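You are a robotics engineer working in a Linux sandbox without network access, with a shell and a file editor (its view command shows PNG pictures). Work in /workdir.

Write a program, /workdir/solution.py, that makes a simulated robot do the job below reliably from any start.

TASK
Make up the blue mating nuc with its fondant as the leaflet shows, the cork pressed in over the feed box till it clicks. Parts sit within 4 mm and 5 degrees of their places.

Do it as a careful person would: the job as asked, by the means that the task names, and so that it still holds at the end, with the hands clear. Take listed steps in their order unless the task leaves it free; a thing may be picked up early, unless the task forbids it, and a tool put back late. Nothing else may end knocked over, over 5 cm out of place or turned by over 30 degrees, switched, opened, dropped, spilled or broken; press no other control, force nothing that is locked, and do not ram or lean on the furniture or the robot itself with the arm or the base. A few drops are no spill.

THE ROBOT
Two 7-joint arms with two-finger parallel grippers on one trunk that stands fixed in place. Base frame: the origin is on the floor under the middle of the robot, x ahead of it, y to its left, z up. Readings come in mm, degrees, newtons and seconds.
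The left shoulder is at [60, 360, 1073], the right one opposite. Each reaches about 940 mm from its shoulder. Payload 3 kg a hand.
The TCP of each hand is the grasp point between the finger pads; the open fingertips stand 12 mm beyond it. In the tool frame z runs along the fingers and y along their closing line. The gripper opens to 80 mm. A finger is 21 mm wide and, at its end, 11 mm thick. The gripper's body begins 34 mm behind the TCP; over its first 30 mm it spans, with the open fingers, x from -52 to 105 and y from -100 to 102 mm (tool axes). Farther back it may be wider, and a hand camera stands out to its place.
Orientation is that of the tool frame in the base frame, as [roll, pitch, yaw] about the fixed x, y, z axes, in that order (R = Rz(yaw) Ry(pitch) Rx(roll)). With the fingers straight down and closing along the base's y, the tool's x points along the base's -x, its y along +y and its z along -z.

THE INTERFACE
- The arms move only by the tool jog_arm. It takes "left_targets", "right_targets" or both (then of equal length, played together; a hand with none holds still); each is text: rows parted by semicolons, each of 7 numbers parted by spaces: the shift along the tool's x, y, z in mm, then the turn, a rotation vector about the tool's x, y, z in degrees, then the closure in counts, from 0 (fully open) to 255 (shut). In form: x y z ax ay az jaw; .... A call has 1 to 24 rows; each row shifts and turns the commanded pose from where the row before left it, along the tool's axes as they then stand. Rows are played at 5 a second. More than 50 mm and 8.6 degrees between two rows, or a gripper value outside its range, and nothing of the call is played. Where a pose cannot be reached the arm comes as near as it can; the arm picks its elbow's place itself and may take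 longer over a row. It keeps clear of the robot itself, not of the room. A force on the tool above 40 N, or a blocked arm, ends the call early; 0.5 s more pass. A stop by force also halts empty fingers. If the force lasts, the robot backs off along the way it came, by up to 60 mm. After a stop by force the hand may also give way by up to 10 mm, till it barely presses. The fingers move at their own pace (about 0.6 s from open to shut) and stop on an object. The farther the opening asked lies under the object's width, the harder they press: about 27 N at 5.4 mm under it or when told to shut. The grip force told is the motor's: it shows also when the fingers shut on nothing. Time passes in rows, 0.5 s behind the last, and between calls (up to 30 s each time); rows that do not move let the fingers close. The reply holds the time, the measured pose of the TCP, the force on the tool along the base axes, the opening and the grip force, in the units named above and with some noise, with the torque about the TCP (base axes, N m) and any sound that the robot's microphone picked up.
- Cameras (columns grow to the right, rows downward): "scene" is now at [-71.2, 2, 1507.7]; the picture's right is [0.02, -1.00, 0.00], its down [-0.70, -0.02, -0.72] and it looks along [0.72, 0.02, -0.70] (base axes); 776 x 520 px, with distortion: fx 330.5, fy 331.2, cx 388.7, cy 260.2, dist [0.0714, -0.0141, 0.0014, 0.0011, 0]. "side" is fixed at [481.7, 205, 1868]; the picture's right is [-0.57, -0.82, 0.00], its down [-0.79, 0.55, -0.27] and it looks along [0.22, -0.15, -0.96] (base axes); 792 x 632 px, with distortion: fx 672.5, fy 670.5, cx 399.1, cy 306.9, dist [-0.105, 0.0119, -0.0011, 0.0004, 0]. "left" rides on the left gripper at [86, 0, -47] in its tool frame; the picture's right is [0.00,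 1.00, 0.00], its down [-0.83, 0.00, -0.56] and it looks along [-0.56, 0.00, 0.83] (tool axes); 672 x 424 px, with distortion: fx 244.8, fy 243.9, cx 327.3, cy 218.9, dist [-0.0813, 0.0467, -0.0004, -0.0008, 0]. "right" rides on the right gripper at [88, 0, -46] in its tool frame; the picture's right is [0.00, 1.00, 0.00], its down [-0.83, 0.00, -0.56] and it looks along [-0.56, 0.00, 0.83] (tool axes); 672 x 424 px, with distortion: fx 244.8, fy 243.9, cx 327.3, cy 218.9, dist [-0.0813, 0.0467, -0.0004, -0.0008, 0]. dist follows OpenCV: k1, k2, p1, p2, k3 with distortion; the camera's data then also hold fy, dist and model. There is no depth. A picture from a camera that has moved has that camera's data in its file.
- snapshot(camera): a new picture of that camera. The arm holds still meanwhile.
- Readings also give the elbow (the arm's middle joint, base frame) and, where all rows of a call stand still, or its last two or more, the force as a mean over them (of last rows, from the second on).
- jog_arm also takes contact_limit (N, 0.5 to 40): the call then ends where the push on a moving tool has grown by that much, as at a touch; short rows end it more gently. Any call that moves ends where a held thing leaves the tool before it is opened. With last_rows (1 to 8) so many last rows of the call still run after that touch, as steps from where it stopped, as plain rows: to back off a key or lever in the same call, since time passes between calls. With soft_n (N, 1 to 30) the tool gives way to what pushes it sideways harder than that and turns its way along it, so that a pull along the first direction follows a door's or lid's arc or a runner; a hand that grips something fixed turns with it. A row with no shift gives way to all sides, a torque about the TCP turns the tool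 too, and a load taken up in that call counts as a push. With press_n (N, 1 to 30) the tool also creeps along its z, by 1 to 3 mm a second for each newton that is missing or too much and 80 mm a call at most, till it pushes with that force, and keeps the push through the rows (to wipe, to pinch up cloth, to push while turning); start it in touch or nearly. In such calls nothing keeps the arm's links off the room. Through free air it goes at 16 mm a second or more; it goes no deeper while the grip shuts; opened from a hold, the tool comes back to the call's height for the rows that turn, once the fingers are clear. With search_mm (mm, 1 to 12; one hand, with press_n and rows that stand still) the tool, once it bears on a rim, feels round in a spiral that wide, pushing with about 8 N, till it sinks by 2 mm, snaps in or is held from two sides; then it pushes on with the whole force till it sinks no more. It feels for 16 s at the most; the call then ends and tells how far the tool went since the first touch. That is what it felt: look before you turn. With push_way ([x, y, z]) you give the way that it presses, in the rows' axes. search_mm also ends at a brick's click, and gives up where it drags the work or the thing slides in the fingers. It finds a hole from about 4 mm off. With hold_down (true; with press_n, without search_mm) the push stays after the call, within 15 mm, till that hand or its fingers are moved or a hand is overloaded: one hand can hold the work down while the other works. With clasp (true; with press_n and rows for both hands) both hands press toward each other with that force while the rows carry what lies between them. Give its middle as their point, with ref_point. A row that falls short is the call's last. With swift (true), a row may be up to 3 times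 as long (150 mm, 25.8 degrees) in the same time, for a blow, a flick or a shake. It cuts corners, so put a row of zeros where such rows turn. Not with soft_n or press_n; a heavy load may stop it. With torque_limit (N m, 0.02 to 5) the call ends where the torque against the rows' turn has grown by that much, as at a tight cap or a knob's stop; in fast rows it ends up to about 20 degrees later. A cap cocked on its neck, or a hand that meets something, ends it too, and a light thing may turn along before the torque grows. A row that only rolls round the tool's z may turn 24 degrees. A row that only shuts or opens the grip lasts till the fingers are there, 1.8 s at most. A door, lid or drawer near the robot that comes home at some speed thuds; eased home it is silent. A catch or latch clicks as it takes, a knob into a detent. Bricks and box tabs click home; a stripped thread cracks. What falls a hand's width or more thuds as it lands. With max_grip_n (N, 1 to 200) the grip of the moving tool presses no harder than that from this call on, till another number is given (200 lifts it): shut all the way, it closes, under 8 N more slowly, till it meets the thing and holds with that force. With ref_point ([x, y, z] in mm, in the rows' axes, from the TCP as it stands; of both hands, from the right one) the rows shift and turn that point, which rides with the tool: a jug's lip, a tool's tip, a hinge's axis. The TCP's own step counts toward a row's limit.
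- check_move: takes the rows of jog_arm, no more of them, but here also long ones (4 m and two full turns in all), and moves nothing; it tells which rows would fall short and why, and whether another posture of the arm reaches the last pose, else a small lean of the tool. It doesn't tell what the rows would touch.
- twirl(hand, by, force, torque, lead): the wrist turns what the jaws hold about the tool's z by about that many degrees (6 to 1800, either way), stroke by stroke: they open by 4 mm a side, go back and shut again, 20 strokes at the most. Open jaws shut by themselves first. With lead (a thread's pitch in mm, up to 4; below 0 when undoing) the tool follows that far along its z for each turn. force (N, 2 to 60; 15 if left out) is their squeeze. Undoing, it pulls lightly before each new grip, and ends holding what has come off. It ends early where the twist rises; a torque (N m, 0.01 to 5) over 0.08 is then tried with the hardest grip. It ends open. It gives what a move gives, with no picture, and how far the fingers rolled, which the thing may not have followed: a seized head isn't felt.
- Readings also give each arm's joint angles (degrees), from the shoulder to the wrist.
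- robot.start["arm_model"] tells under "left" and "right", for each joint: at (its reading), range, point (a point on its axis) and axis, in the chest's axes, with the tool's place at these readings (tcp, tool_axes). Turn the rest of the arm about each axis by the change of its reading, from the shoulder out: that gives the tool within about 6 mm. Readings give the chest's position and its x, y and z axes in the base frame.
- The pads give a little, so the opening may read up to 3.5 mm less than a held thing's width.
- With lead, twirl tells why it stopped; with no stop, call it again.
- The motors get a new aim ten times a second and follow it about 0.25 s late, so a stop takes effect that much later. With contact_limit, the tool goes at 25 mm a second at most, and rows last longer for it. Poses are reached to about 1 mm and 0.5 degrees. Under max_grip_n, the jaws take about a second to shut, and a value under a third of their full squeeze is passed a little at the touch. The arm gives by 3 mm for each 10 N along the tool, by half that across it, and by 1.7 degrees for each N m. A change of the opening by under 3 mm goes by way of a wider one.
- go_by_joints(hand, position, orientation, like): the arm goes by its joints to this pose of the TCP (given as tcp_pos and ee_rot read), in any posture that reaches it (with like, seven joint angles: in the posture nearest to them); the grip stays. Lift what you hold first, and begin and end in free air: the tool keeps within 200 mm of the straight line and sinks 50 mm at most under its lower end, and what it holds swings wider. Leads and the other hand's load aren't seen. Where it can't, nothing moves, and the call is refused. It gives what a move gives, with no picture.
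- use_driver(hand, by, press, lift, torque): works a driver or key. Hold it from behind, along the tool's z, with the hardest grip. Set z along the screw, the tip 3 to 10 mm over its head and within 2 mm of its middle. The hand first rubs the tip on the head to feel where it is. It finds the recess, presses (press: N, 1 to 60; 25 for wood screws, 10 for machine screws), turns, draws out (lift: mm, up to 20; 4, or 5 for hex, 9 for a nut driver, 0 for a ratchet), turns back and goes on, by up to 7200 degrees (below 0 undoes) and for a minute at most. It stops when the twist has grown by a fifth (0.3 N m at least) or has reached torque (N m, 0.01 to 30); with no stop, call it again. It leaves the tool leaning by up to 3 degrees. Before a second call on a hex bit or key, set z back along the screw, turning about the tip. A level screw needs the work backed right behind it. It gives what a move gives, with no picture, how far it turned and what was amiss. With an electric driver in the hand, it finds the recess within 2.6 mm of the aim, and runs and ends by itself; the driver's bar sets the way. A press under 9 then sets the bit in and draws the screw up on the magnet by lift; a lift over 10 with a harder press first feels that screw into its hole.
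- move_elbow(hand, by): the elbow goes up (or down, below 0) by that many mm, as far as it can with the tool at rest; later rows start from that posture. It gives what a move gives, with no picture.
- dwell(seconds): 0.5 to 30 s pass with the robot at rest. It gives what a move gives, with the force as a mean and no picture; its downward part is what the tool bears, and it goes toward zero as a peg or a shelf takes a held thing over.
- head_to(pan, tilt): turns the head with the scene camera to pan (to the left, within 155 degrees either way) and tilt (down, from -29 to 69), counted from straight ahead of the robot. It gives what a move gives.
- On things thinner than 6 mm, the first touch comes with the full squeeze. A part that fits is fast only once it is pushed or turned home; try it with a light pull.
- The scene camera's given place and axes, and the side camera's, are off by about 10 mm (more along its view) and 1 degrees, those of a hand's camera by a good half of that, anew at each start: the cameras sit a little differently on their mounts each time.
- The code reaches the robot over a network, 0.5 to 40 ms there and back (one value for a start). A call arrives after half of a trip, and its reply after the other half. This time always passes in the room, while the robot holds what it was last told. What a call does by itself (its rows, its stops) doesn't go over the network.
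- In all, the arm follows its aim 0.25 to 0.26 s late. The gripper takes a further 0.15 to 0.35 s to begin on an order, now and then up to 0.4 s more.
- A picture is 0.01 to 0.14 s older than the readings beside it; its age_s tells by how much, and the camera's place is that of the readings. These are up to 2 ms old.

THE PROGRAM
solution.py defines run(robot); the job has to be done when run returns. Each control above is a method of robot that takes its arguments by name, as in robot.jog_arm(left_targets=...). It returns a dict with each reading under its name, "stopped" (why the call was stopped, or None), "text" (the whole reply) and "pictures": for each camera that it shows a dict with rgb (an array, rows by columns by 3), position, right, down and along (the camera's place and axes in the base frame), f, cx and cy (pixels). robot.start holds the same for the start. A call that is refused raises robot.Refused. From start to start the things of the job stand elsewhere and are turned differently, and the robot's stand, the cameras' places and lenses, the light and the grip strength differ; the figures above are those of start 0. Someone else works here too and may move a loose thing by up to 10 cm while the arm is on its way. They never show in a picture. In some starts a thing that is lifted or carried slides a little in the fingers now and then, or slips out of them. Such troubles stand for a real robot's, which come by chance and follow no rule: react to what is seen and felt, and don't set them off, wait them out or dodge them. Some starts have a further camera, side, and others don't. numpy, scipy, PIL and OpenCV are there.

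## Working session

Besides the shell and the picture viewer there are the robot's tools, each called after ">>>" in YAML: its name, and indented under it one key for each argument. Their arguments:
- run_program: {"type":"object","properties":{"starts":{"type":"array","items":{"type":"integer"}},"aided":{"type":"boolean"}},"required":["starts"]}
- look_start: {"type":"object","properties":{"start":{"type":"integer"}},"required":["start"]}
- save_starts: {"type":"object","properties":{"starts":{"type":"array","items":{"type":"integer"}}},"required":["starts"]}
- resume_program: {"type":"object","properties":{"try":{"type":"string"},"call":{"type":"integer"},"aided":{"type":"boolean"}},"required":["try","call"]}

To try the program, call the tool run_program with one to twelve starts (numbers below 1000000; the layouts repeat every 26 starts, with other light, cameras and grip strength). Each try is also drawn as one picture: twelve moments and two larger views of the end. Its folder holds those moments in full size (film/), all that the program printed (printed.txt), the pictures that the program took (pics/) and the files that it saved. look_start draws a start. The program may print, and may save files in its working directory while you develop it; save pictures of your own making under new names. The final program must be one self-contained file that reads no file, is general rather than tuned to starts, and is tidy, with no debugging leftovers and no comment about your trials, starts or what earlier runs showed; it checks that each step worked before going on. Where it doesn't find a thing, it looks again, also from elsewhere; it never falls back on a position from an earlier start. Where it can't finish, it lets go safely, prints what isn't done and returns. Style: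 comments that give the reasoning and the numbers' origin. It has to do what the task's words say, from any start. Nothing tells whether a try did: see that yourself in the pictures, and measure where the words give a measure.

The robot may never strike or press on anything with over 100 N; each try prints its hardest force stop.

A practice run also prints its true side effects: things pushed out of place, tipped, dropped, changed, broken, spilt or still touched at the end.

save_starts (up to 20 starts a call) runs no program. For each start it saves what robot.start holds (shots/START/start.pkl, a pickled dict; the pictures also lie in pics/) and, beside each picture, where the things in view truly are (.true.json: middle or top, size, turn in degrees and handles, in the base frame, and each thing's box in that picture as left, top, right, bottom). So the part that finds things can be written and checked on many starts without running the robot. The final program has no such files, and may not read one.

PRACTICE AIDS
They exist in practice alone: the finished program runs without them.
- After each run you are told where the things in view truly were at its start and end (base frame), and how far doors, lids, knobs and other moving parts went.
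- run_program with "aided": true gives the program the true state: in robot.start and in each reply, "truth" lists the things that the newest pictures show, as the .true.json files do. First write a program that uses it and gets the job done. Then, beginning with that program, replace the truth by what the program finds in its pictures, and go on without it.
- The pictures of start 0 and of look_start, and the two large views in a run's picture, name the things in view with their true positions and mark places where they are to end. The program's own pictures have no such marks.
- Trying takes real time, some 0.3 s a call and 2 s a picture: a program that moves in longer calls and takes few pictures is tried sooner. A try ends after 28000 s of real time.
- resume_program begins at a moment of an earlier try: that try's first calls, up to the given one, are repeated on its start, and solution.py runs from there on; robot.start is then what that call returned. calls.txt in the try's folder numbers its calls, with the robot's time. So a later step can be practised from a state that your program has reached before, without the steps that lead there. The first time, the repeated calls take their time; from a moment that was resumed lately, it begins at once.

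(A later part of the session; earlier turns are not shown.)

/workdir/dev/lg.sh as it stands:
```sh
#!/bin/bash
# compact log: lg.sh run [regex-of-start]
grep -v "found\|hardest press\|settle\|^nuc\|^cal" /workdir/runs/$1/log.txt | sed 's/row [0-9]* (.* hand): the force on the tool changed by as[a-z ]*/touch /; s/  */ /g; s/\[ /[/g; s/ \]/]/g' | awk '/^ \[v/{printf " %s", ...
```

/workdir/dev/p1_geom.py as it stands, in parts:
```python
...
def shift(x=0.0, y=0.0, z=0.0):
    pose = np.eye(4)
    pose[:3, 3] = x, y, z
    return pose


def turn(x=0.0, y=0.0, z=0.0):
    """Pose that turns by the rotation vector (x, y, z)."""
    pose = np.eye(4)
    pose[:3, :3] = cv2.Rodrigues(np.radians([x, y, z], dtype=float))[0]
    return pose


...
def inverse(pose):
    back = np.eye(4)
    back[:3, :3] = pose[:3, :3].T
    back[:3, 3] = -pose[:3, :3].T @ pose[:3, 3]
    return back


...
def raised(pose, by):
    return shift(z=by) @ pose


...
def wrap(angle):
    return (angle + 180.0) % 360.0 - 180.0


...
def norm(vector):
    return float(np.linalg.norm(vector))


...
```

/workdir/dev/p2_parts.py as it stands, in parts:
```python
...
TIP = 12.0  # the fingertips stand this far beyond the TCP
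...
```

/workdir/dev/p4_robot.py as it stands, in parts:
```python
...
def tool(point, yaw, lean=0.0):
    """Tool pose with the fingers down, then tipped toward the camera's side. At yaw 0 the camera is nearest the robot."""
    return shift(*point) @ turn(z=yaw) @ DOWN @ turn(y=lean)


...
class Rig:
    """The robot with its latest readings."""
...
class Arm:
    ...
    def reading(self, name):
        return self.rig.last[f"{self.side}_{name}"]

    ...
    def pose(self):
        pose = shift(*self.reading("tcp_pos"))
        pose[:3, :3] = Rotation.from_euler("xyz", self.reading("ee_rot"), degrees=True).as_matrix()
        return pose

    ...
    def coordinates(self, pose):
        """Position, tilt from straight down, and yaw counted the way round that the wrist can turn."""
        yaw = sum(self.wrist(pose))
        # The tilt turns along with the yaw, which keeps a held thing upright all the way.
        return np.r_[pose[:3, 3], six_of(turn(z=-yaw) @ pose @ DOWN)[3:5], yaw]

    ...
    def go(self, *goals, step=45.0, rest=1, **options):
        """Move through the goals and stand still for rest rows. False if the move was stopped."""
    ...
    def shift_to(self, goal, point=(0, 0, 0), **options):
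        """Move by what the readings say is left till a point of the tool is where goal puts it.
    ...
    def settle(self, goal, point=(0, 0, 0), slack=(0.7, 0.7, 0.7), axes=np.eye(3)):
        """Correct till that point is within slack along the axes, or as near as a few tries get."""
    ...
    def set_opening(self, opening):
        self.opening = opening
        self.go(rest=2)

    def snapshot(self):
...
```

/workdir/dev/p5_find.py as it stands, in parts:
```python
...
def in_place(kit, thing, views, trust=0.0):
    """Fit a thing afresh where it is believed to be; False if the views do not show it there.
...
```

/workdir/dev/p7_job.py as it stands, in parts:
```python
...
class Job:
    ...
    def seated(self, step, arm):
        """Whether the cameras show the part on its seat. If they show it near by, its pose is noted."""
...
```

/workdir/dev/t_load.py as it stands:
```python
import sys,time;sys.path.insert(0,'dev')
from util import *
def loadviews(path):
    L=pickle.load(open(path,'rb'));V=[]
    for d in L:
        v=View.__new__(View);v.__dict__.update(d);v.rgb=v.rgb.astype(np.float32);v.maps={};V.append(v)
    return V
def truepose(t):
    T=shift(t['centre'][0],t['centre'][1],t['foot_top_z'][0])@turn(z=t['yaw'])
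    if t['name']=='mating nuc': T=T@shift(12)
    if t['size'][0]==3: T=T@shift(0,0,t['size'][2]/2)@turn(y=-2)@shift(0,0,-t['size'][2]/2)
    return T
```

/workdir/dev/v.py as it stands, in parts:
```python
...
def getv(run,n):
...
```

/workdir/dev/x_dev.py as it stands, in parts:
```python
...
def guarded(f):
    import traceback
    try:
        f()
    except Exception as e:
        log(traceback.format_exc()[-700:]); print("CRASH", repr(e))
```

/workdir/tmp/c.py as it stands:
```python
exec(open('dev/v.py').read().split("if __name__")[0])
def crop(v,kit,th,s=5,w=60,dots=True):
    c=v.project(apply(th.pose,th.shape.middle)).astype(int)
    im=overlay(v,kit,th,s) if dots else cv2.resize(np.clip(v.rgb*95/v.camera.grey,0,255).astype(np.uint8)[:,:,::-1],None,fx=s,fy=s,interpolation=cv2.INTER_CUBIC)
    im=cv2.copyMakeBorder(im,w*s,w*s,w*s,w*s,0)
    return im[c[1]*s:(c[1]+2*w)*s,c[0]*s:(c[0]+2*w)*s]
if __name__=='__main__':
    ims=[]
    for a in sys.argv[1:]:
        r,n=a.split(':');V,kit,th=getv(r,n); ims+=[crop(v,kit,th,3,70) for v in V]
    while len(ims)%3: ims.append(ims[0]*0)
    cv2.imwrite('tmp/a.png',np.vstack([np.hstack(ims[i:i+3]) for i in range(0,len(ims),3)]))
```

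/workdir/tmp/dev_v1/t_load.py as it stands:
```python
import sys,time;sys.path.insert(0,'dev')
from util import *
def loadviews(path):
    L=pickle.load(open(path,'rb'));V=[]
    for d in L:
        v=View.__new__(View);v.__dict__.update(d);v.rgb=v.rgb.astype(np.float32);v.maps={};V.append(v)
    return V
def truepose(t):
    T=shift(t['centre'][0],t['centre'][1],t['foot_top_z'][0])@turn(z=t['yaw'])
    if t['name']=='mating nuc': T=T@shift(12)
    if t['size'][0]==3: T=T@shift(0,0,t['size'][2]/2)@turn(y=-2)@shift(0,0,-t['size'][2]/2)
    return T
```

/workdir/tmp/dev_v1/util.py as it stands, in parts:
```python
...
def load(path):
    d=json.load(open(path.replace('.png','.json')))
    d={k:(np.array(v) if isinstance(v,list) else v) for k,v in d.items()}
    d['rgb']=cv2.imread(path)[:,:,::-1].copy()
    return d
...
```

View /workdir/tmp/a.png

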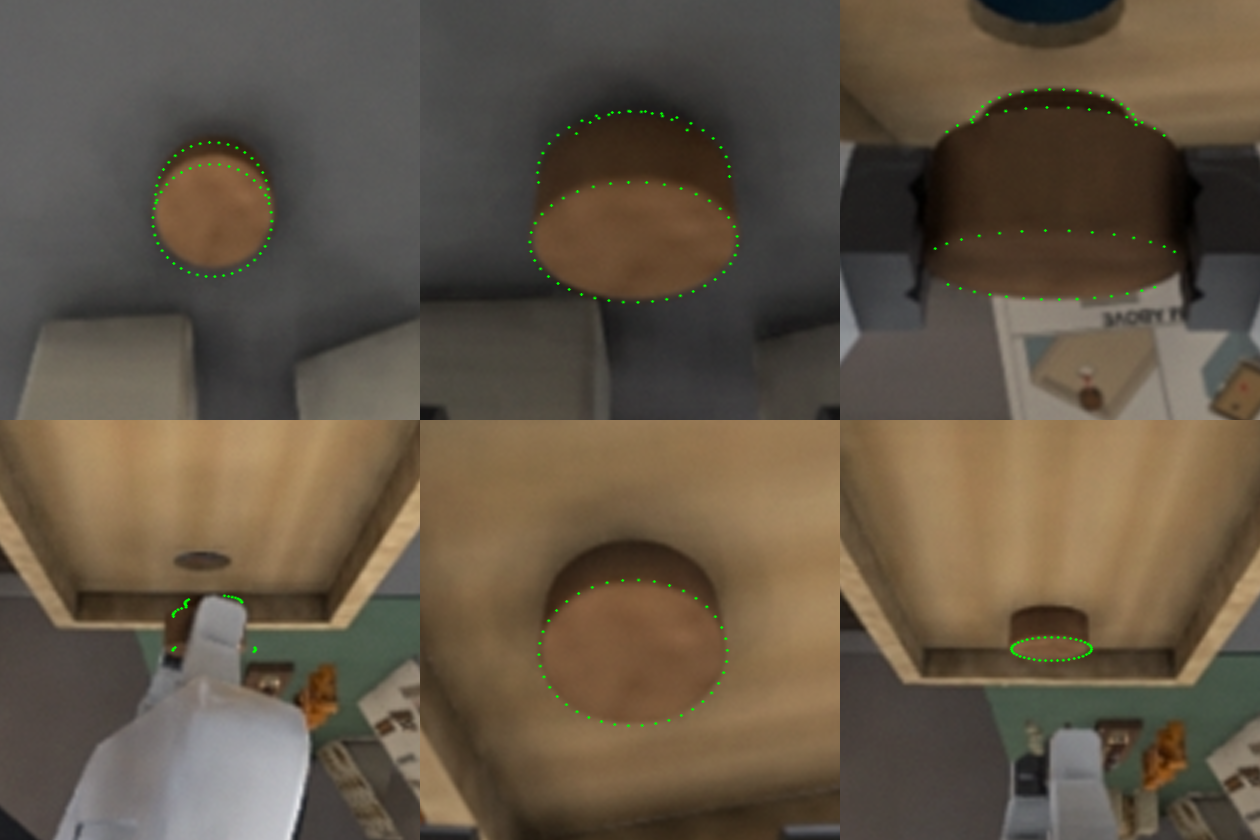

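```bash
cd /workdir; export OMP_NUM_THREADS=1; python3 - <<'E'
v=open('dev/v.py').read(); head=v[:v.index("if __name__")]
c=open('tmp/c.py').read(); crop=c[c.index('def crop'):c.rindex("if __name__")]
open('dev/lib.py','w').write(head+crop+'''def montage(ims,n=3,path='tmp/a.png'):
    ims=list(ims)
    while len(ims)%n: ims.append(ims[0]*0)
    cv2.imwrite(path,np.vstack([np.hstack(ims[i:i+n]) for i in range(0,len(ims),n)]))
log=lambda *a: None
''')
E
cat > tmp/c2.py <<'E'
exec(open('dev/lib.py').read())
ims=[]
for a in sys.argv[1:]:
    r,n=a.split(':');V,kit,th=getv(r,n)
    in_place(kit,th,V)
    ims+=[crop(v,kit,th,2,105) for v in V]
montage(ims)
E
rm tmp/a.png; python3 tmp/c2.py 014_start105:2 014_start105:8 014_start105:9 014_start111:7 014_start108:10 014_start108:7
```

```text
(no output)
```

View /workdir/tmp/a.png

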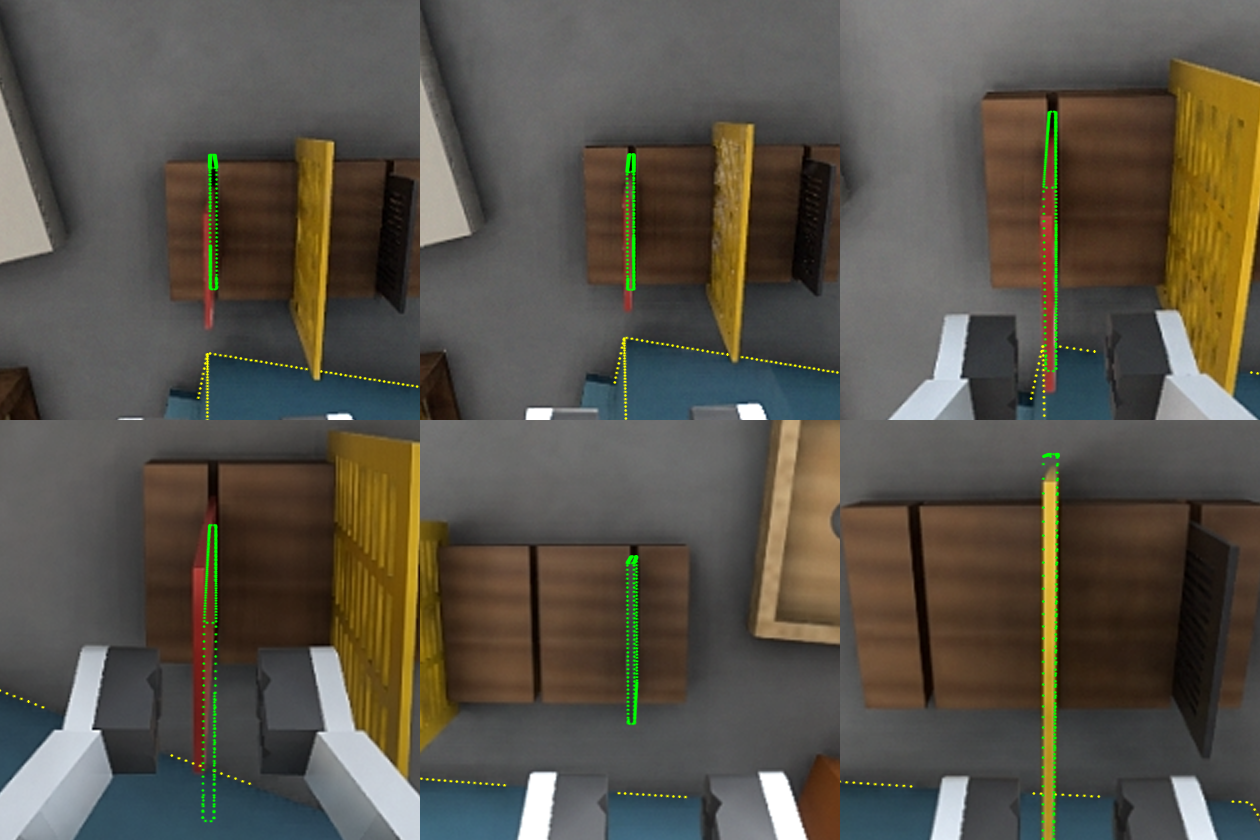

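```bash
cd /workdir; f(){ dev/lg.sh 014_start$1 | grep -v "shifted?\| see \|^ File\|^ [~a-z]*[.(~^]\|^Trace\|^ raise\|^<run" | sed -n "/$2/,\$p" | head -${3:-40}; }; for a in "102 STEP.feed" "107 STEP.feed" "110 STEP.feed" "106 STEP.vent 16" "103 STEP.vent 8"; do echo "== $a"; f $a; done; grep -h "out of reach" runs/014_start10[14]/log.txt | cut -c1-260
```

```text
== 102 STEP.feed
STEP feed box t 216.1
 plan right [653.6 -57.4 832. 0. 0. 189.1] open 80 price 8.7 [v21]
 grip 67.7 40.9 [0.3, 0.8, 0.0]
 held [0.1 -0.3 0.4 -0.1 0.1 -0.] 0.78
 down 27.7 [-0.4 -0.1 27.1] [-1.0, 0.3, -1.7] 67.7
 fits [70 62 44 42 29]
 placed [0.5 -1.2 0.2 0.2 -0.3 -0.2] 0.7 [v24]
STEP fondant block t 260.4
 plan right [683.4 -155.2 818. 0. 0. 17.9] open 58 price 9.9 [v25]
 grip 41.6 40.5 [-0.8, -1.1, 0.5]
 held [-0. -0.2 -0.7 0.2 0.7 0.3] 0.76
 down 40.5 [-0.1 -0.3 40.3] [-0.3, 0.0, -2.6] 41.6
 fits [75 76 56 38 37]
 placed [-3.5 -4.6 0.1 -0. -0.2 -2.] 0.75 [v28]
TROUBLE fondant block no hand gets at the fondant block [v29]
TROUBLE fondant block no hand gets at the fondant block [v30]
TROUBLE fondant block no hand gets at the fondant block [v31]
== 107 STEP.feed
STEP feed box t 251.3
 plan right [627.8 -280.4 832. 0. 0. 5.6] open 80 price 8.4 [v23]
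 STOP right touch [630.7 -281. 833.1] goal [630.4 -279.7 831.8] [0.2, -0.7, 0.2]
TROUBLE feed box the fingers met something [v25]
 plan right [627.8 -280.5 832. 0. 0. 185.6] open 80 price 9.5 [v26]
 grip 67.8 31.7 [-0.2, -0.6, -1.0]
 held [-0.3 0.2 -0.1 0.1 -0.2 0.4] 0.81
 down 27.7 [0.5 -0.3 28.2] [-0.4, -0.5, -2.3] 67.8
 fits [88 57 55 43 26]
 placed [0.8 0. -0.4 0.2 -0.2 0.2] 0.89 [v29]
STEP fondant block t 313.2
 plan right [627.9 -545.7 818. 0. 0. 43.8] open 68 price 9.9 [v30]
 grip 51.8 32.2 [-0.8, 0.6, 0.5]
 held [1.4 0.1 -0.6 0.1 -1.3 -0.6] 0.76
 down 40.4 [-0.5 0.5 40.1] [0.9, 0.0, -3.0] 51.8
 fits [7 3 2 2 1]
 placed [-0.3 4.8 -0. 0. -0. -0.] 0.08 [v33]
 plan left [639.8 599.1 817.3 -0. -20. 5.] open 68 price 12.8 [v34]
TROUBLE fondant block the fondant block is not where it was [v35]
 plan right [594.2 -370.2 818. 0. 0. 66.1] open 68 price 9.9 [v36]
 grip 51.8 31.2 [0.0, 0.6, -0.4]
 held [0.5 0.1 -0.7 -0.5 -1.4 -0.4] 0.82
 STOP right touch [692.8 -157.4 876.3] goal [693.4 -157.1 876.5] [0.6, 0.1, -2.0]
 down 40.2 [0.6 -0.4 43.] [0.6, 0.1, -2.0] 51.8
 fits [12 40 33 36 51]
 placed [-3.5 9. 25. -0.1 -0.3 -0.3] 0.52 [v39]
TROUBLE fondant block no hand gets at the fondant block [v40]
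== 110 STEP.feed
STEP feed box t 266.4
 plan right [710. -243.3 832. 0. 0. 103.5] open 18.5 price 10.4 [v25]
 grip 2.3 30.2 [-0.6, -0.1, 0.7]
 held [-0.1 0.2 -0.4 0.4 0.1 0.3] 0.87
 down 30.0 [0.6 -1.3 30.5] [0.2, 1.2, -0.9] 2.3
 fits [86 54 52 50 25]
 placed [-1. 0.3 -0.3 -0.1 -0.5 -0.3] 0.87 [v28]
STEP fondant block t 302.8
 plan right [557.3 -287.1 818. 0. 0. 89.1] open 58 price 9.9 [v29]
 grip 41.5 29.7 [0.7, -1.3, 0.9]
 held [0.3 0.1 -0.3 0.1 0.8 -0.2] 0.75
 down 40.0 [-2.1 -0.7 40.] [0.1, -0.1, -2.7] 41.5
 fits [86 58 45 43 37]
 placed [-3.5 0.5 -0.1 -0. -0.3 -4.7] 0.86 [v32]
TROUBLE fondant block no hand gets at the fondant block [v33]
TROUBLE fondant block no hand gets at the fondant block [v34]
TROUBLE fondant block no hand gets at the fondant block [v35]
== 106 STEP.vent 16
STEP vent screen t 127.5
 plan right [884.4 -110.1 803.3 0. -40. 28.1] open 19 price 11.6 [v10]
 STOP right row 11 (right hand): the arm was blocked (hand on something [893.9 -108.5 819.6] goal [888. -108.3 803.] [0.5, 0.4, 0.1]
TROUBLE vent screen the fingers met something [v12]
 plan right [883.9 -110.8 802.5 0. -45. 29.7] open 19 price 11.5 [v13]
 STOP right row 8 (right hand): the arm was blocked (hand on something [893.3 -108.8 834.3] goal [891. -107.9 802.9] [-0.5, 0.2, 0.0]
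TROUBLE vent screen the fingers met something [v15]
 plan right [884.4 -108.5 803.9 -0. -35. 28.] open 19 price 12.5 [v16]
 grip 2.2 41.2 [0.6, 0.6, -1.2]
 held [-1.3 0.3 0.8 -0. 0. -0.2] 0.67
 down 24.0 [0.5 0.2 24.2] [-0.1, 0.0, 0.6] 2.2
 fits [33 48 32 14 16]
 placed [0.9 7.8 5.5 -1. -1. -0.2] 0.49 [v19]
TROUBLE vent screen no hand gets at the vent screen [v20]
== 103 STEP.vent 8
STEP vent screen t 194.2
 plan right [861.8 -14.8 803.5 0. -40. 21.9] open 19 price 11.9 [v18]
 STOP right row 11 (right hand): the arm was blocked (hand on something [866.6 -10.5 821.2] goal [862.4 -15.7 801.5] [1.2, 0.2, 0.3]
TROUBLE vent screen the fingers met something [v20]
 plan right [863.2 -13.9 804.1 0. -35. 21.8] open 19 price 12.4 [v21]
 grip 2.2 38.7 [0.1, 0.1, 1.0]
 held [-0.4 -0.1 0.2 0.3 -0.5 0.6] 0.97
 down 22.8 [1. -0.6 22.4] [0.2, 0.8, 0.8] 2.2
  HEARD 153.6 ['left hand out of reach, approached as far as the arm can: row 20 (row 20: joint 1 at its end (1 is at the shoulder); short by 19.0 mm and 0.0 degrees)'] None
  HEARD 550.4 ['right hand out of reach, approached as far as the arm can: row 3 (row 3: joint 1 at its end (1 is at the shoulder); short by 25.0 mm and 0.0 degrees)'] None
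```

```bash
cd /workdir
grep -h "held" runs/014_*/log.txt | sed 's/[][]/ /g' | awk '{n++; if ($4>3||$4<-3||$6>3||$6<-3) print}END{print n}'; awk '$2>322 && $2<345' runs/014_start110/calls.txt | tr '\n' ';'; dev/lg.sh 014_start104 | grep "STEP\|down\|placed\|grip" | cut -c1-70 | sed -n 18,48p
```

```text
 held  -18.   -0.   -6.4   0.2  -0.   -0.2  0.96
 held  -12.4  -0.5  -6.   -0.4   0.3   0.9  0.97
 held   3.   0.3  4.6 -0.1  2.8 -0.4  0.91
 held  12.1  0.4  4.1  0.1  0.3  0.3  0.95
 held  13.6  0.1  7.8 -0.2  0.2  0.3  0.99
59
179 322.6 s jog_arm;180 325.5 s jog_arm;181 326.8 s jog_arm;182 328.3 s jog_arm;183 329.9 s jog_arm;184 329.9 s snapshot;185 329.9 s snapshot;186 344.1 s jog_arm;187 344.1 s snapshot; grip 67.6 29.7 [0.5, 0.2, 0.2]
 down 29.1 [0.4 0.6 29.8] [0.0, -0.6, -1.3] 67.6
 placed [1.1 1.5 -0.6 -0.3 0. 0.4] 0.81 [v25]
STEP fondant block t 289.5
 grip 42.0 30.2 [-0.6, 0.3, -0.2]
 down 39.5 [0.6 -0. 39.4] [-0.3, 0.0, -2.2] 42.0
 placed [-1. 3. -0.1 0. 0.1 0.7] 0.86 [v29]
STEP fondant block t 323.3
 grip 41.7 30.0 [-0.4, 0.9, 0.8]
 down 40.0 [-0.1 -0.6 40.] [0.2, -0.2, -3.0] 41.7
 placed [2.7 -0.7 0. 0. 0.2 0.2] 0.93 [v33]
STEP comb frame t 356.9
 grip 19.4 29.5 [-0.2, 0.3, 0.2]
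 down 15.5 [-0. 0.5 15.5] [0.1, 0.4, -0.9] 19.4
 placed [-0.3 -1.1 -0.1 0.1 0.1 -0.1] 0.99 [v39]
STEP comb frame t 418.8
 grip 19.5 29.6 [0.1, 0.4, 0.3]
 down 17.1 [0.2 0.6 16.9] [-0.8, -0.3, -0.4] 19.5
 placed [0.2 -0.6 0. -0.2 0.1 -0.] 0.98 [v43]
STEP comb frame t 453.0
 grip 19.4 29.3 [0.6, -0.3, -0.4]
 down 17.3 [-0.3 0.4 17.3] [0.1, -0.1, -0.9] 19.4
 placed [-0.1 -1.3 -0.1 0.1 0.2 0.] 0.99 [v47]
STEP comb frame t 487.1
 grip 19.5 29.4 [0.8, 0.1, -0.7]
 down 17.4 [0.1 0.3 18.] [0.6, 0.0, -0.3] 19.5
 placed [-0. 0.3 -0.2 0. 0.1 -0.] 0.99 [v51]
STEP inner cover t 526.1
 grip 9.4 30.4 [0.8, 0.2, 0.5]
```

```bash
cd /workdir; cat > dev/x_exp.py <<'E'
def run(robot):
    rig = Rig(robot); arm = rig.right; arm.opening = 0
    out = []
    def st(tag): out.append("%s t%.1f w%.1f g%.1f fz%.1f %s %s" % (tag, rig.last["time"], arm.width, arm.reading("grasp_force"), arm.reading("ft_force")[2], (rig.last["stopped"] or "")[-30:], rig.last.get("heard") or ""))
    st("0")
    for n in (6, 4, 3, 2.5, 2, 1.7, 1.4, 1.2, 1):
        arm.go(rest=3, max_grip_n=n); st(n)
        P = robot.snapshot(camera="left")["pictures"]["left"]["rgb"]
        if arm.width < 35: break
    arm.set_opening(49); arm.go(raised(arm.aim, 60))
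    log("\n".join(out))
E
python3 dev/build.py p1_geom p2_parts p3_vision p4_robot x_dev x_exp; cat dev/build.py
```

```text
import sys
parts=sys.argv[1:]
open('/workdir/solution.py','w').write('\n\n'.join(open(f'/workdir/dev/{p}.py').read().rstrip('\n')+'\n' for p in parts))
```

>>> resume_program:
  try: "014_start110"
  call: 181

```text
start 110: the program ran to its end; ended at 340 s after 20 calls; force stops 0; side effects: none; picture: runs/015_start110/film.png
truly, at the start (base frame, mm): mating nuc middle [632.0, -59.0, 800.0], turned -91.0 degrees; comb frame middle [621.0, 301.0, 811.0], turned -81.0 degrees; comb frame middle [629.0, 257.0, 811.0], turned -81.0 degrees; comb frame middle [636.0, 212.0, 811.0], turned -81.0 degrees; comb frame middle [643.0, 168.0, 811.0], turned -81.0 degrees; entrance gate middle [805.0, -34.0, 801.0], turned -87.0 degrees; queen excluder middle [807.0, -89.0, 799.0], turned -87.0 degrees; vent screen middle [810.0, -145.0, 780.0], turned -87.0 degrees; feed box middle [658.0, -256.0, 790.0], turned -76.0 degrees; fondant block middle [557.0, -288.0, 783.0], turned 89.0 degrees; fondant block middle [709.0, -356.0, 783.0], turned -147.0 degrees; inner cover middle [851.0, -429.0, 750.0], turned 90.0 degrees; nuc roof middle [889.0, 169.0, 769.0], turned 81.0 degrees; cork middle [623.0, -491.0, 750.0], turned 117.0 degrees; frame stand middle [632.0, 235.0, 796.0], turned -81.0 degrees; slotted block middle [807.0, -91.0, 753.0], turned -87.0 degrees
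truly, at the end (base frame, mm): mating nuc middle [636.0, -59.0, 800.0], turned -90.0 degrees; comb frame middle [621.0, 301.0, 811.0], turned -81.0 degrees; comb frame middle [629.0, 257.0, 811.0], turned -81.0 degrees; comb frame middle [636.0, 212.0, 811.0], turned -81.0 degrees; comb frame middle [643.0, 168.0, 811.0], turned -81.0 degrees; entrance gate middle [635.0, 43.0, 803.0], turned 90.0 degrees; queen excluder middle [637.0, -103.0, 805.0], turned 89.0 degrees; vent screen middle [635.0, -185.0, 824.0], turned -90.0 degrees; feed box middle [635.0, -142.0, 802.0], turned -91.0 degrees; fondant block middle [651.0, -147.0, 799.0], turned 89.0 degrees; fondant block middle [709.0, -356.0, 783.0], turned -147.0 degrees; inner cover middle [851.0, -429.0, 750.0], turned 90.0 degrees; nuc roof middle [889.0, 169.0, 769.0], turned 81.0 degrees; cork middle [623.0, -491.0, 750.0], turned 117.0 degrees; slotted block middle [807.0, -91.0, 753.0], turned -87.0 degrees; frame stand middle [632.0, 235.0, 796.0], turned -81.0 degrees
```

```bash
cd /workdir; cat runs/015_start110/log.txt; ls runs/015_start110/pics | tr '\n' ' '; python3 - <<'E'
import cv2,glob,numpy as np
F=sorted(glob.glob('runs/015_start110/pics/*left.png'))
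ims=[cv2.resize(cv2.imread(f)[110:290,270:400],None,fx=2,fy=2,interpolation=cv2.INTER_CUBIC) for f in F[-5:]]
cv2.imwrite('tmp/a.png',np.hstack(ims))
E
```

```text
0 t327.5 w41.6 g29.8 fz-2.7  
6 t328.6 w42.3 g6.0 fz-3.1  
4 t329.8 w42.3 g3.1 fz-2.9  
3 t330.9 w42.3 g2.6 fz-3.2  
2.5 t332.1 w42.3 g3.4 fz-2.4  
2 t333.2 w42.3 g3.2 fz-2.3  
1.7 t334.4 w42.3 g3.0 fz-2.8  
1.4 t335.5 w42.3 g2.6 fz-2.6  
1.2 t336.6 w42.3 g3.2 fz-2.7  
1 t337.8 w42.3 g2.9 fz-2.4  
215_left.json 215_left.png 217_left.json 217_left.png 219_left.json 219_left.png 221_left.json 221_left.png 223_left.json 223_left.png 225_left.json 225_left.png 227_left.json 227_left.png 229_left.json 229_left.png 231_left.json 231_left.png 
```

View /workdir/tmp/a.png

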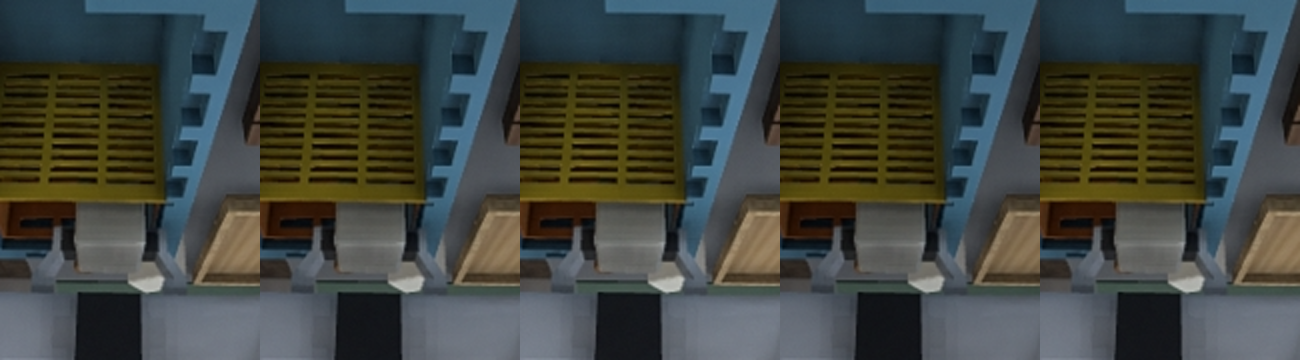

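```bash
cd /workdir; cat > dev/x_exp.py <<'E'
def run(robot):
    rig = Rig(robot); arm = rig.right; arm.opening = 0
    def where():
        T = robot.snapshot(camera="right")["truth"]
        f = min([t for t in T if "fondant" in t["name"]], key=lambda t: norm(np.array(t["middle"][:2]) - [635, -140]))
        return np.array(f["middle"], float), f["turn"] if "turn" in f else [v for k, v in f.items() if "turn" in k][0]
    yaw0 = arm.coordinates(arm.aim)[5]
    mid = np.array([635.0, -141.0])
    arm.go(shift(*(mid - arm.pose[:2, 3])) @ arm.aim, step=8)
    arm.go(raised(arm.aim, -45), step=3, contact_limit=4)
    arm.set_opening(52); arm.go(raised(arm.aim, 40), rest=2)
    t0 = where()[1]
    for h, depth, op, tilt in [(h, d, op, t) for _ in range(4) for h, d, op, t in ((12, 7, 49, 0), (19, 7, 49, 0), (19, 7, 43, 0), (19, 7, 46, 3), (27, 7, 49, 0), (27, 7, 43, 0))]:
        c, t = where()
        if c[2] < 795: log("toppled"); break
        g = tool([c[0], c[1], 842 - depth + TIP], yaw0 + wrap(2 * (t - t0)) / 2)
        arm.opening = 52; arm.go(raised(g, 22), rest=2); arm.shift_to(g, step=8); arm.settle(g); arm.set_opening(0)
        c, t = where()
        foot = shift(c[0], c[1], 756); hold = inverse(arm.pose) @ foot
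        goal = shift(*mid, 756 + h) @ turn(z=-wrap(2 * (t - t0)) / 2) @ turn(y=tilt) @ inverse(hold)
        arm.go(raised(arm.aim, 5)); arm.shift_to(goal, step=8, rest=3)
        c0, t1 = where(); c0[0] -= 43 * np.sin(np.radians(tilt))
        arm.set_opening(op); arm.go(raised(arm.aim, 15), rest=2)
        c1, t2 = where()
        log(h, depth, op, tilt, "->", c1 - c0, round(wrap(t2 - t1), 1))
_run = run
def run(robot): guarded(lambda: _run(robot))
E
python3 dev/build.py p1_geom p2_parts p3_vision p4_robot x_dev x_exp; python3 -c "
import json,glob;print(json.load(open(glob.glob('shots/0/**/*right.true.json',recursive=True)[0]))[0] if 1 else 0)" | cut -c1-400
```

```text
Traceback (most recent call last):
  File "<string>", line 2, in <module>
    import json,glob;print(json.load(open(glob.glob('shots/0/**/*right.true.json',recursive=True)[0]))[0] if 1 else 0)
                           ~~~~~~~~~~~~~~~~~~~~~~~~~~~~~~~~~~~~~~~~~~~~~~~~~~~~~~~~~~~~~~~~~~~~~~~~~~~^^^
KeyError: 0
```

```bash
cd /workdir; python3 -c "
import json,glob;d=json.load(open(glob.glob('shots/0/**/*right.true.json',recursive=True)[0]));print({k:str(v)[:330] for k,v in d.items()})" | cut -c1-700; cat dev/t_load.py
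```

```text
{'time_s': '0.0', 'things': "[{'name': 'mating nuc', 'centre': [648.0, 25.0, 800.0], 'size': [270.0, 142.0, 120.0], 'yaw': -92.0, 'tilt': 0, 'foot_top_z': [740.0, 860.0], 'box': [340, 163, 525, 275]}, {'name': 'comb frame', 'centre': [653.0, 388.0, 811.0], 'size': [20.0, 126.0, 94.0], 'yaw': -87.0, 'tilt': 0, 'foot_top_z': [764.0, 858.0], 'box': [618, 182, "}
import sys,time;sys.path.insert(0,'dev')
from util import *
def loadviews(path):
    L=pickle.load(open(path,'rb'));V=[]
    for d in L:
        v=View.__new__(View);v.__dict__.update(d);v.rgb=v.rgb.astype(np.float32);v.maps={};V.append(v)
    return V
def truepose(t):
    T=shift(t['centre'][0],t['centre'][1],t['foot_top_z'][0])@turn(z=t['yaw'])
    if t['name']=='mating nuc': T=T@shift(12)
    if t['size'][0]==3: T=T@shift(0,0,t['size'][2]/2)@turn(y=-2)@shift(0,0,-t['size'][2]/2)
    return T
```

```bash
cd /workdir; python3 - <<'E'
s=open('dev/x_exp.py').read()
a=s.index('        f = min(');b=s.index('    yaw0')
s=s[:a]+'''        T = T["things"] if isinstance(T, dict) else T
        f = min([t for t in T if "fondant" in t["name"]], key=lambda t: norm(np.array(t["centre"][:2]) - [635, -140]))
        return np.array(f["centre"], float), f["yaw"]
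'''+s[b:]
open('dev/x_exp.py','w').write(s)
E
python3 dev/build.py p1_geom p2_parts p3_vision p4_robot x_dev x_exp
```

```text
(no output)
```

>>> resume_program:
  try: "014_start110"
  call: 181
  aided: true

```text
start 110: the program ran to its end; ended at 391 s after 67 calls; force stops 2, the hardest at 44 N; side effects: nuc body is still touched; nuc feed box is still touched; picture: runs/016_start110/film.png
truly, at the start (base frame, mm): mating nuc middle [632.0, -59.0, 800.0], turned -91.0 degrees; comb frame middle [621.0, 301.0, 811.0], turned -81.0 degrees; comb frame middle [629.0, 257.0, 811.0], turned -81.0 degrees; comb frame middle [636.0, 212.0, 811.0], turned -81.0 degrees; comb frame middle [643.0, 168.0, 811.0], turned -81.0 degrees; entrance gate middle [805.0, -34.0, 801.0], turned -87.0 degrees; queen excluder middle [807.0, -89.0, 799.0], turned -87.0 degrees; vent screen middle [810.0, -145.0, 780.0], turned -87.0 degrees; feed box middle [658.0, -256.0, 790.0], turned -76.0 degrees; fondant block middle [557.0, -288.0, 783.0], turned 89.0 degrees; fondant block middle [709.0, -356.0, 783.0], turned -147.0 degrees; inner cover middle [851.0, -429.0, 750.0], turned 90.0 degrees; nuc roof middle [889.0, 169.0, 769.0], turned 81.0 degrees; cork middle [623.0, -491.0, 750.0], turned 117.0 degrees; frame stand middle [632.0, 235.0, 796.0], turned -81.0 degrees; slotted block middle [807.0, -91.0, 753.0], turned -87.0 degrees
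truly, at the end (base frame, mm): mating nuc middle [636.0, -59.0, 800.0], turned -90.0 degrees; comb frame middle [621.0, 301.0, 811.0], turned -81.0 degrees; comb frame middle [629.0, 257.0, 811.0], turned -81.0 degrees; comb frame middle [636.0, 212.0, 811.0], turned -81.0 degrees; comb frame middle [643.0, 168.0, 811.0], turned -81.0 degrees; entrance gate middle [636.0, 43.0, 803.0], turned 90.0 degrees; queen excluder middle [637.0, -103.0, 805.0], turned 89.0 degrees; vent screen middle [636.0, -185.0, 824.0], turned -90.0 degrees; feed box middle [637.0, -141.0, 802.0], turned -90.0 degrees; fondant block middle [650.0, -140.0, 799.0], turned 90.0 degrees; fondant block middle [709.0, -356.0, 783.0], turned -147.0 degrees; inner cover middle [851.0, -429.0, 750.0], turned 90.0 degrees; nuc roof middle [889.0, 169.0, 769.0], turned 81.0 degrees; cork middle [623.0, -491.0, 750.0], turned 117.0 degrees; slotted block middle [807.0, -91.0, 753.0], turned -87.0 degrees; frame stand middle [632.0, 235.0, 796.0], turned -81.0 degrees
CRASH Trouble('the arm does not get there')
```

```bash
cd /workdir; grep -v "STOP\|settle" runs/016_start110/log.txt | sort | cut -c1-150
```

```text
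                                                                              ~~~~~~~~~~^^^
                                    ~~~~^^^^^^^
    def run(robot): guarded(lambda: _run(robot))
    f()
    raise Trouble("the arm does not get there")
    ~^^
  File "solution.py", line 872, in guarded
  File "solution.py", line 894, in run
  File "solution.py", line 904, in <lambda>
12 7 49 0 -> [ -4.   0. -12.] 0.0
19 7 43 0 -> [ -4.  -5. -20.] 1.0
19 7 46 3 -> [ 12.3   1.  -20. ] 1.0
19 7 49 0 -> [  0.   0. -20.] 0.0
<run_path>.Trouble: the arm does not get there
Traceback (most recent call last):
```

```bash
cd /workdir; python3 - <<'E'
s=open('dev/x_exp.py').read()
a=s.index('    for h, depth');b=s.index('_run = run')
s=s[:a]+'''    for P, op, dx, dy, dz in ((4, 16, 8, 0, 0), (4, 16, -8, 0, 0), (10, 16, 8, 0, 0), (10, 16, -8, 0, 0), (6, 16, 0, 4, 0), (6, 16, 0, -4, 0), (6, 16, 0, 0, 5), (6, 16, 0, 0, -5), (2, 16, 6, 0, 0), (2, 16, -6, 0, 0)):
        c, t = where()
        if c[2] < 795: log("toppled"); break
        g = tool([c[0], c[1], 842 + TIP], yaw0)
        arm.opening = op; arm.go(raised(g, 25), rest=2); arm.shift_to(raised(g, 5), step=8)
        arm.go(raised(arm.aim, -10), step=1.5, contact_limit=2)
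        arm.go(rest=4, press_n=P); p0 = arm.pose
        arm.go(shift(dx, dy) @ arm.aim @ turn(z=dz), step=1, rest=3, press_n=P)
        f = arm.reading("ft_force"); p1 = arm.pose
        arm.go(raised(arm.aim, 20), step=5, rest=2)
        c1, t2 = where()
        log(P, dx, dy, dz, "tool", p1[:3, 3] - p0[:3, 3], f, "->", c1 - c, round(wrap(t2 - t), 1))
'''+s[b:]
open('dev/x_exp.py','w').write(s)
E
python3 dev/build.py p1_geom p2_parts p3_vision p4_robot x_dev x_exp
```

```text
(no output)
```

>>> resume_program:
  try: "014_start110"
  call: 181
  aided: true

```text
start 110: the program ran to its end; ended at 428 s after 85 calls; force stops 0; side effects: none; picture: runs/017_start110/film.png
truly, at the start (base frame, mm): mating nuc middle [632.0, -59.0, 800.0], turned -91.0 degrees; comb frame middle [621.0, 301.0, 811.0], turned -81.0 degrees; comb frame middle [629.0, 257.0, 811.0], turned -81.0 degrees; comb frame middle [636.0, 212.0, 811.0], turned -81.0 degrees; comb frame middle [643.0, 168.0, 811.0], turned -81.0 degrees; entrance gate middle [805.0, -34.0, 801.0], turned -87.0 degrees; queen excluder middle [807.0, -89.0, 799.0], turned -87.0 degrees; vent screen middle [810.0, -145.0, 780.0], turned -87.0 degrees; feed box middle [658.0, -256.0, 790.0], turned -76.0 degrees; fondant block middle [557.0, -288.0, 783.0], turned 89.0 degrees; fondant block middle [709.0, -356.0, 783.0], turned -147.0 degrees; inner cover middle [851.0, -429.0, 750.0], turned 90.0 degrees; nuc roof middle [889.0, 169.0, 769.0], turned 81.0 degrees; cork middle [623.0, -491.0, 750.0], turned 117.0 degrees; frame stand middle [632.0, 235.0, 796.0], turned -81.0 degrees; slotted block middle [807.0, -91.0, 753.0], turned -87.0 degrees
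truly, at the end (base frame, mm): mating nuc middle [636.0, -59.0, 800.0], turned -90.0 degrees; comb frame middle [621.0, 301.0, 811.0], turned -81.0 degrees; comb frame middle [629.0, 257.0, 811.0], turned -81.0 degrees; comb frame middle [636.0, 212.0, 811.0], turned -81.0 degrees; comb frame middle [643.0, 168.0, 811.0], turned -81.0 degrees; entrance gate middle [636.0, 43.0, 803.0], turned 90.0 degrees; queen excluder middle [637.0, -103.0, 805.0], turned 89.0 degrees; vent screen middle [635.0, -185.0, 824.0], turned -90.0 degrees; feed box middle [635.0, -139.0, 802.0], turned -91.0 degrees; fondant block middle [634.0, -137.0, 799.0], turned 86.0 degrees; fondant block middle [709.0, -356.0, 783.0], turned -147.0 degrees; inner cover middle [851.0, -429.0, 750.0], turned 90.0 degrees; nuc roof middle [889.0, 169.0, 769.0], turned 81.0 degrees; cork middle [623.0, -491.0, 750.0], turned 117.0 degrees; slotted block middle [807.0, -91.0, 753.0], turned -87.0 degrees; frame stand middle [632.0, 235.0, 796.0], turned -81.0 degrees
```

```bash
cd /workdir; grep -v "STOP\|settle" runs/017_start110/log.txt | cut -c1-150
```

```text
4 8 0 0 tool [7.5 0.5 0. ] [-1.4, 0.2, 3.4] -> [7. 1. 0.] 0.0
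4 -8 0 0 tool [-7.6  0.5 -0.2] [1.1, 0.6, 3.2] -> [-7.  0.  0.] 0.0
10 8 0 0 tool [ 8.4  0.2 -0.2] [-2.8, -0.5, 11.3] -> [9. 1. 0.] 1.0
10 -8 0 0 tool [-6.3 -0.2  0.1] [2.3, 0.3, 9.7] -> [-7.  0.  0.] 0.0
6 0 4 0 tool [0.7 2.7 0. ] [-1.4, -4.1, 7.4] -> [0. 2. 0.] 0.0
6 0 -4 0 tool [ 0.1 -3.1 -0.2] [-0.3, 1.3, 6.2] -> [ 1. -3.  0.] 0.0
6 0 0 5 tool [0.  0.3 0.2] [-0.4, 0.6, 7.5] -> [0. 0. 0.] -4.0
6 0 0 -5 tool [-0.3  1.3 -0.1] [0.8, 1.0, 5.0] -> [0. 1. 0.] 1.0
2 6 0 0 tool [ 5.7 -0.3  0.3] [-1.0, 0.5, 0.2] -> [5. 0. 0.] 0.0
2 -6 0 0 tool [-6.7 -0.2  0. ] [-1.0, 0.0, 0.3] -> [-6. -1.  0.] 0.0
```

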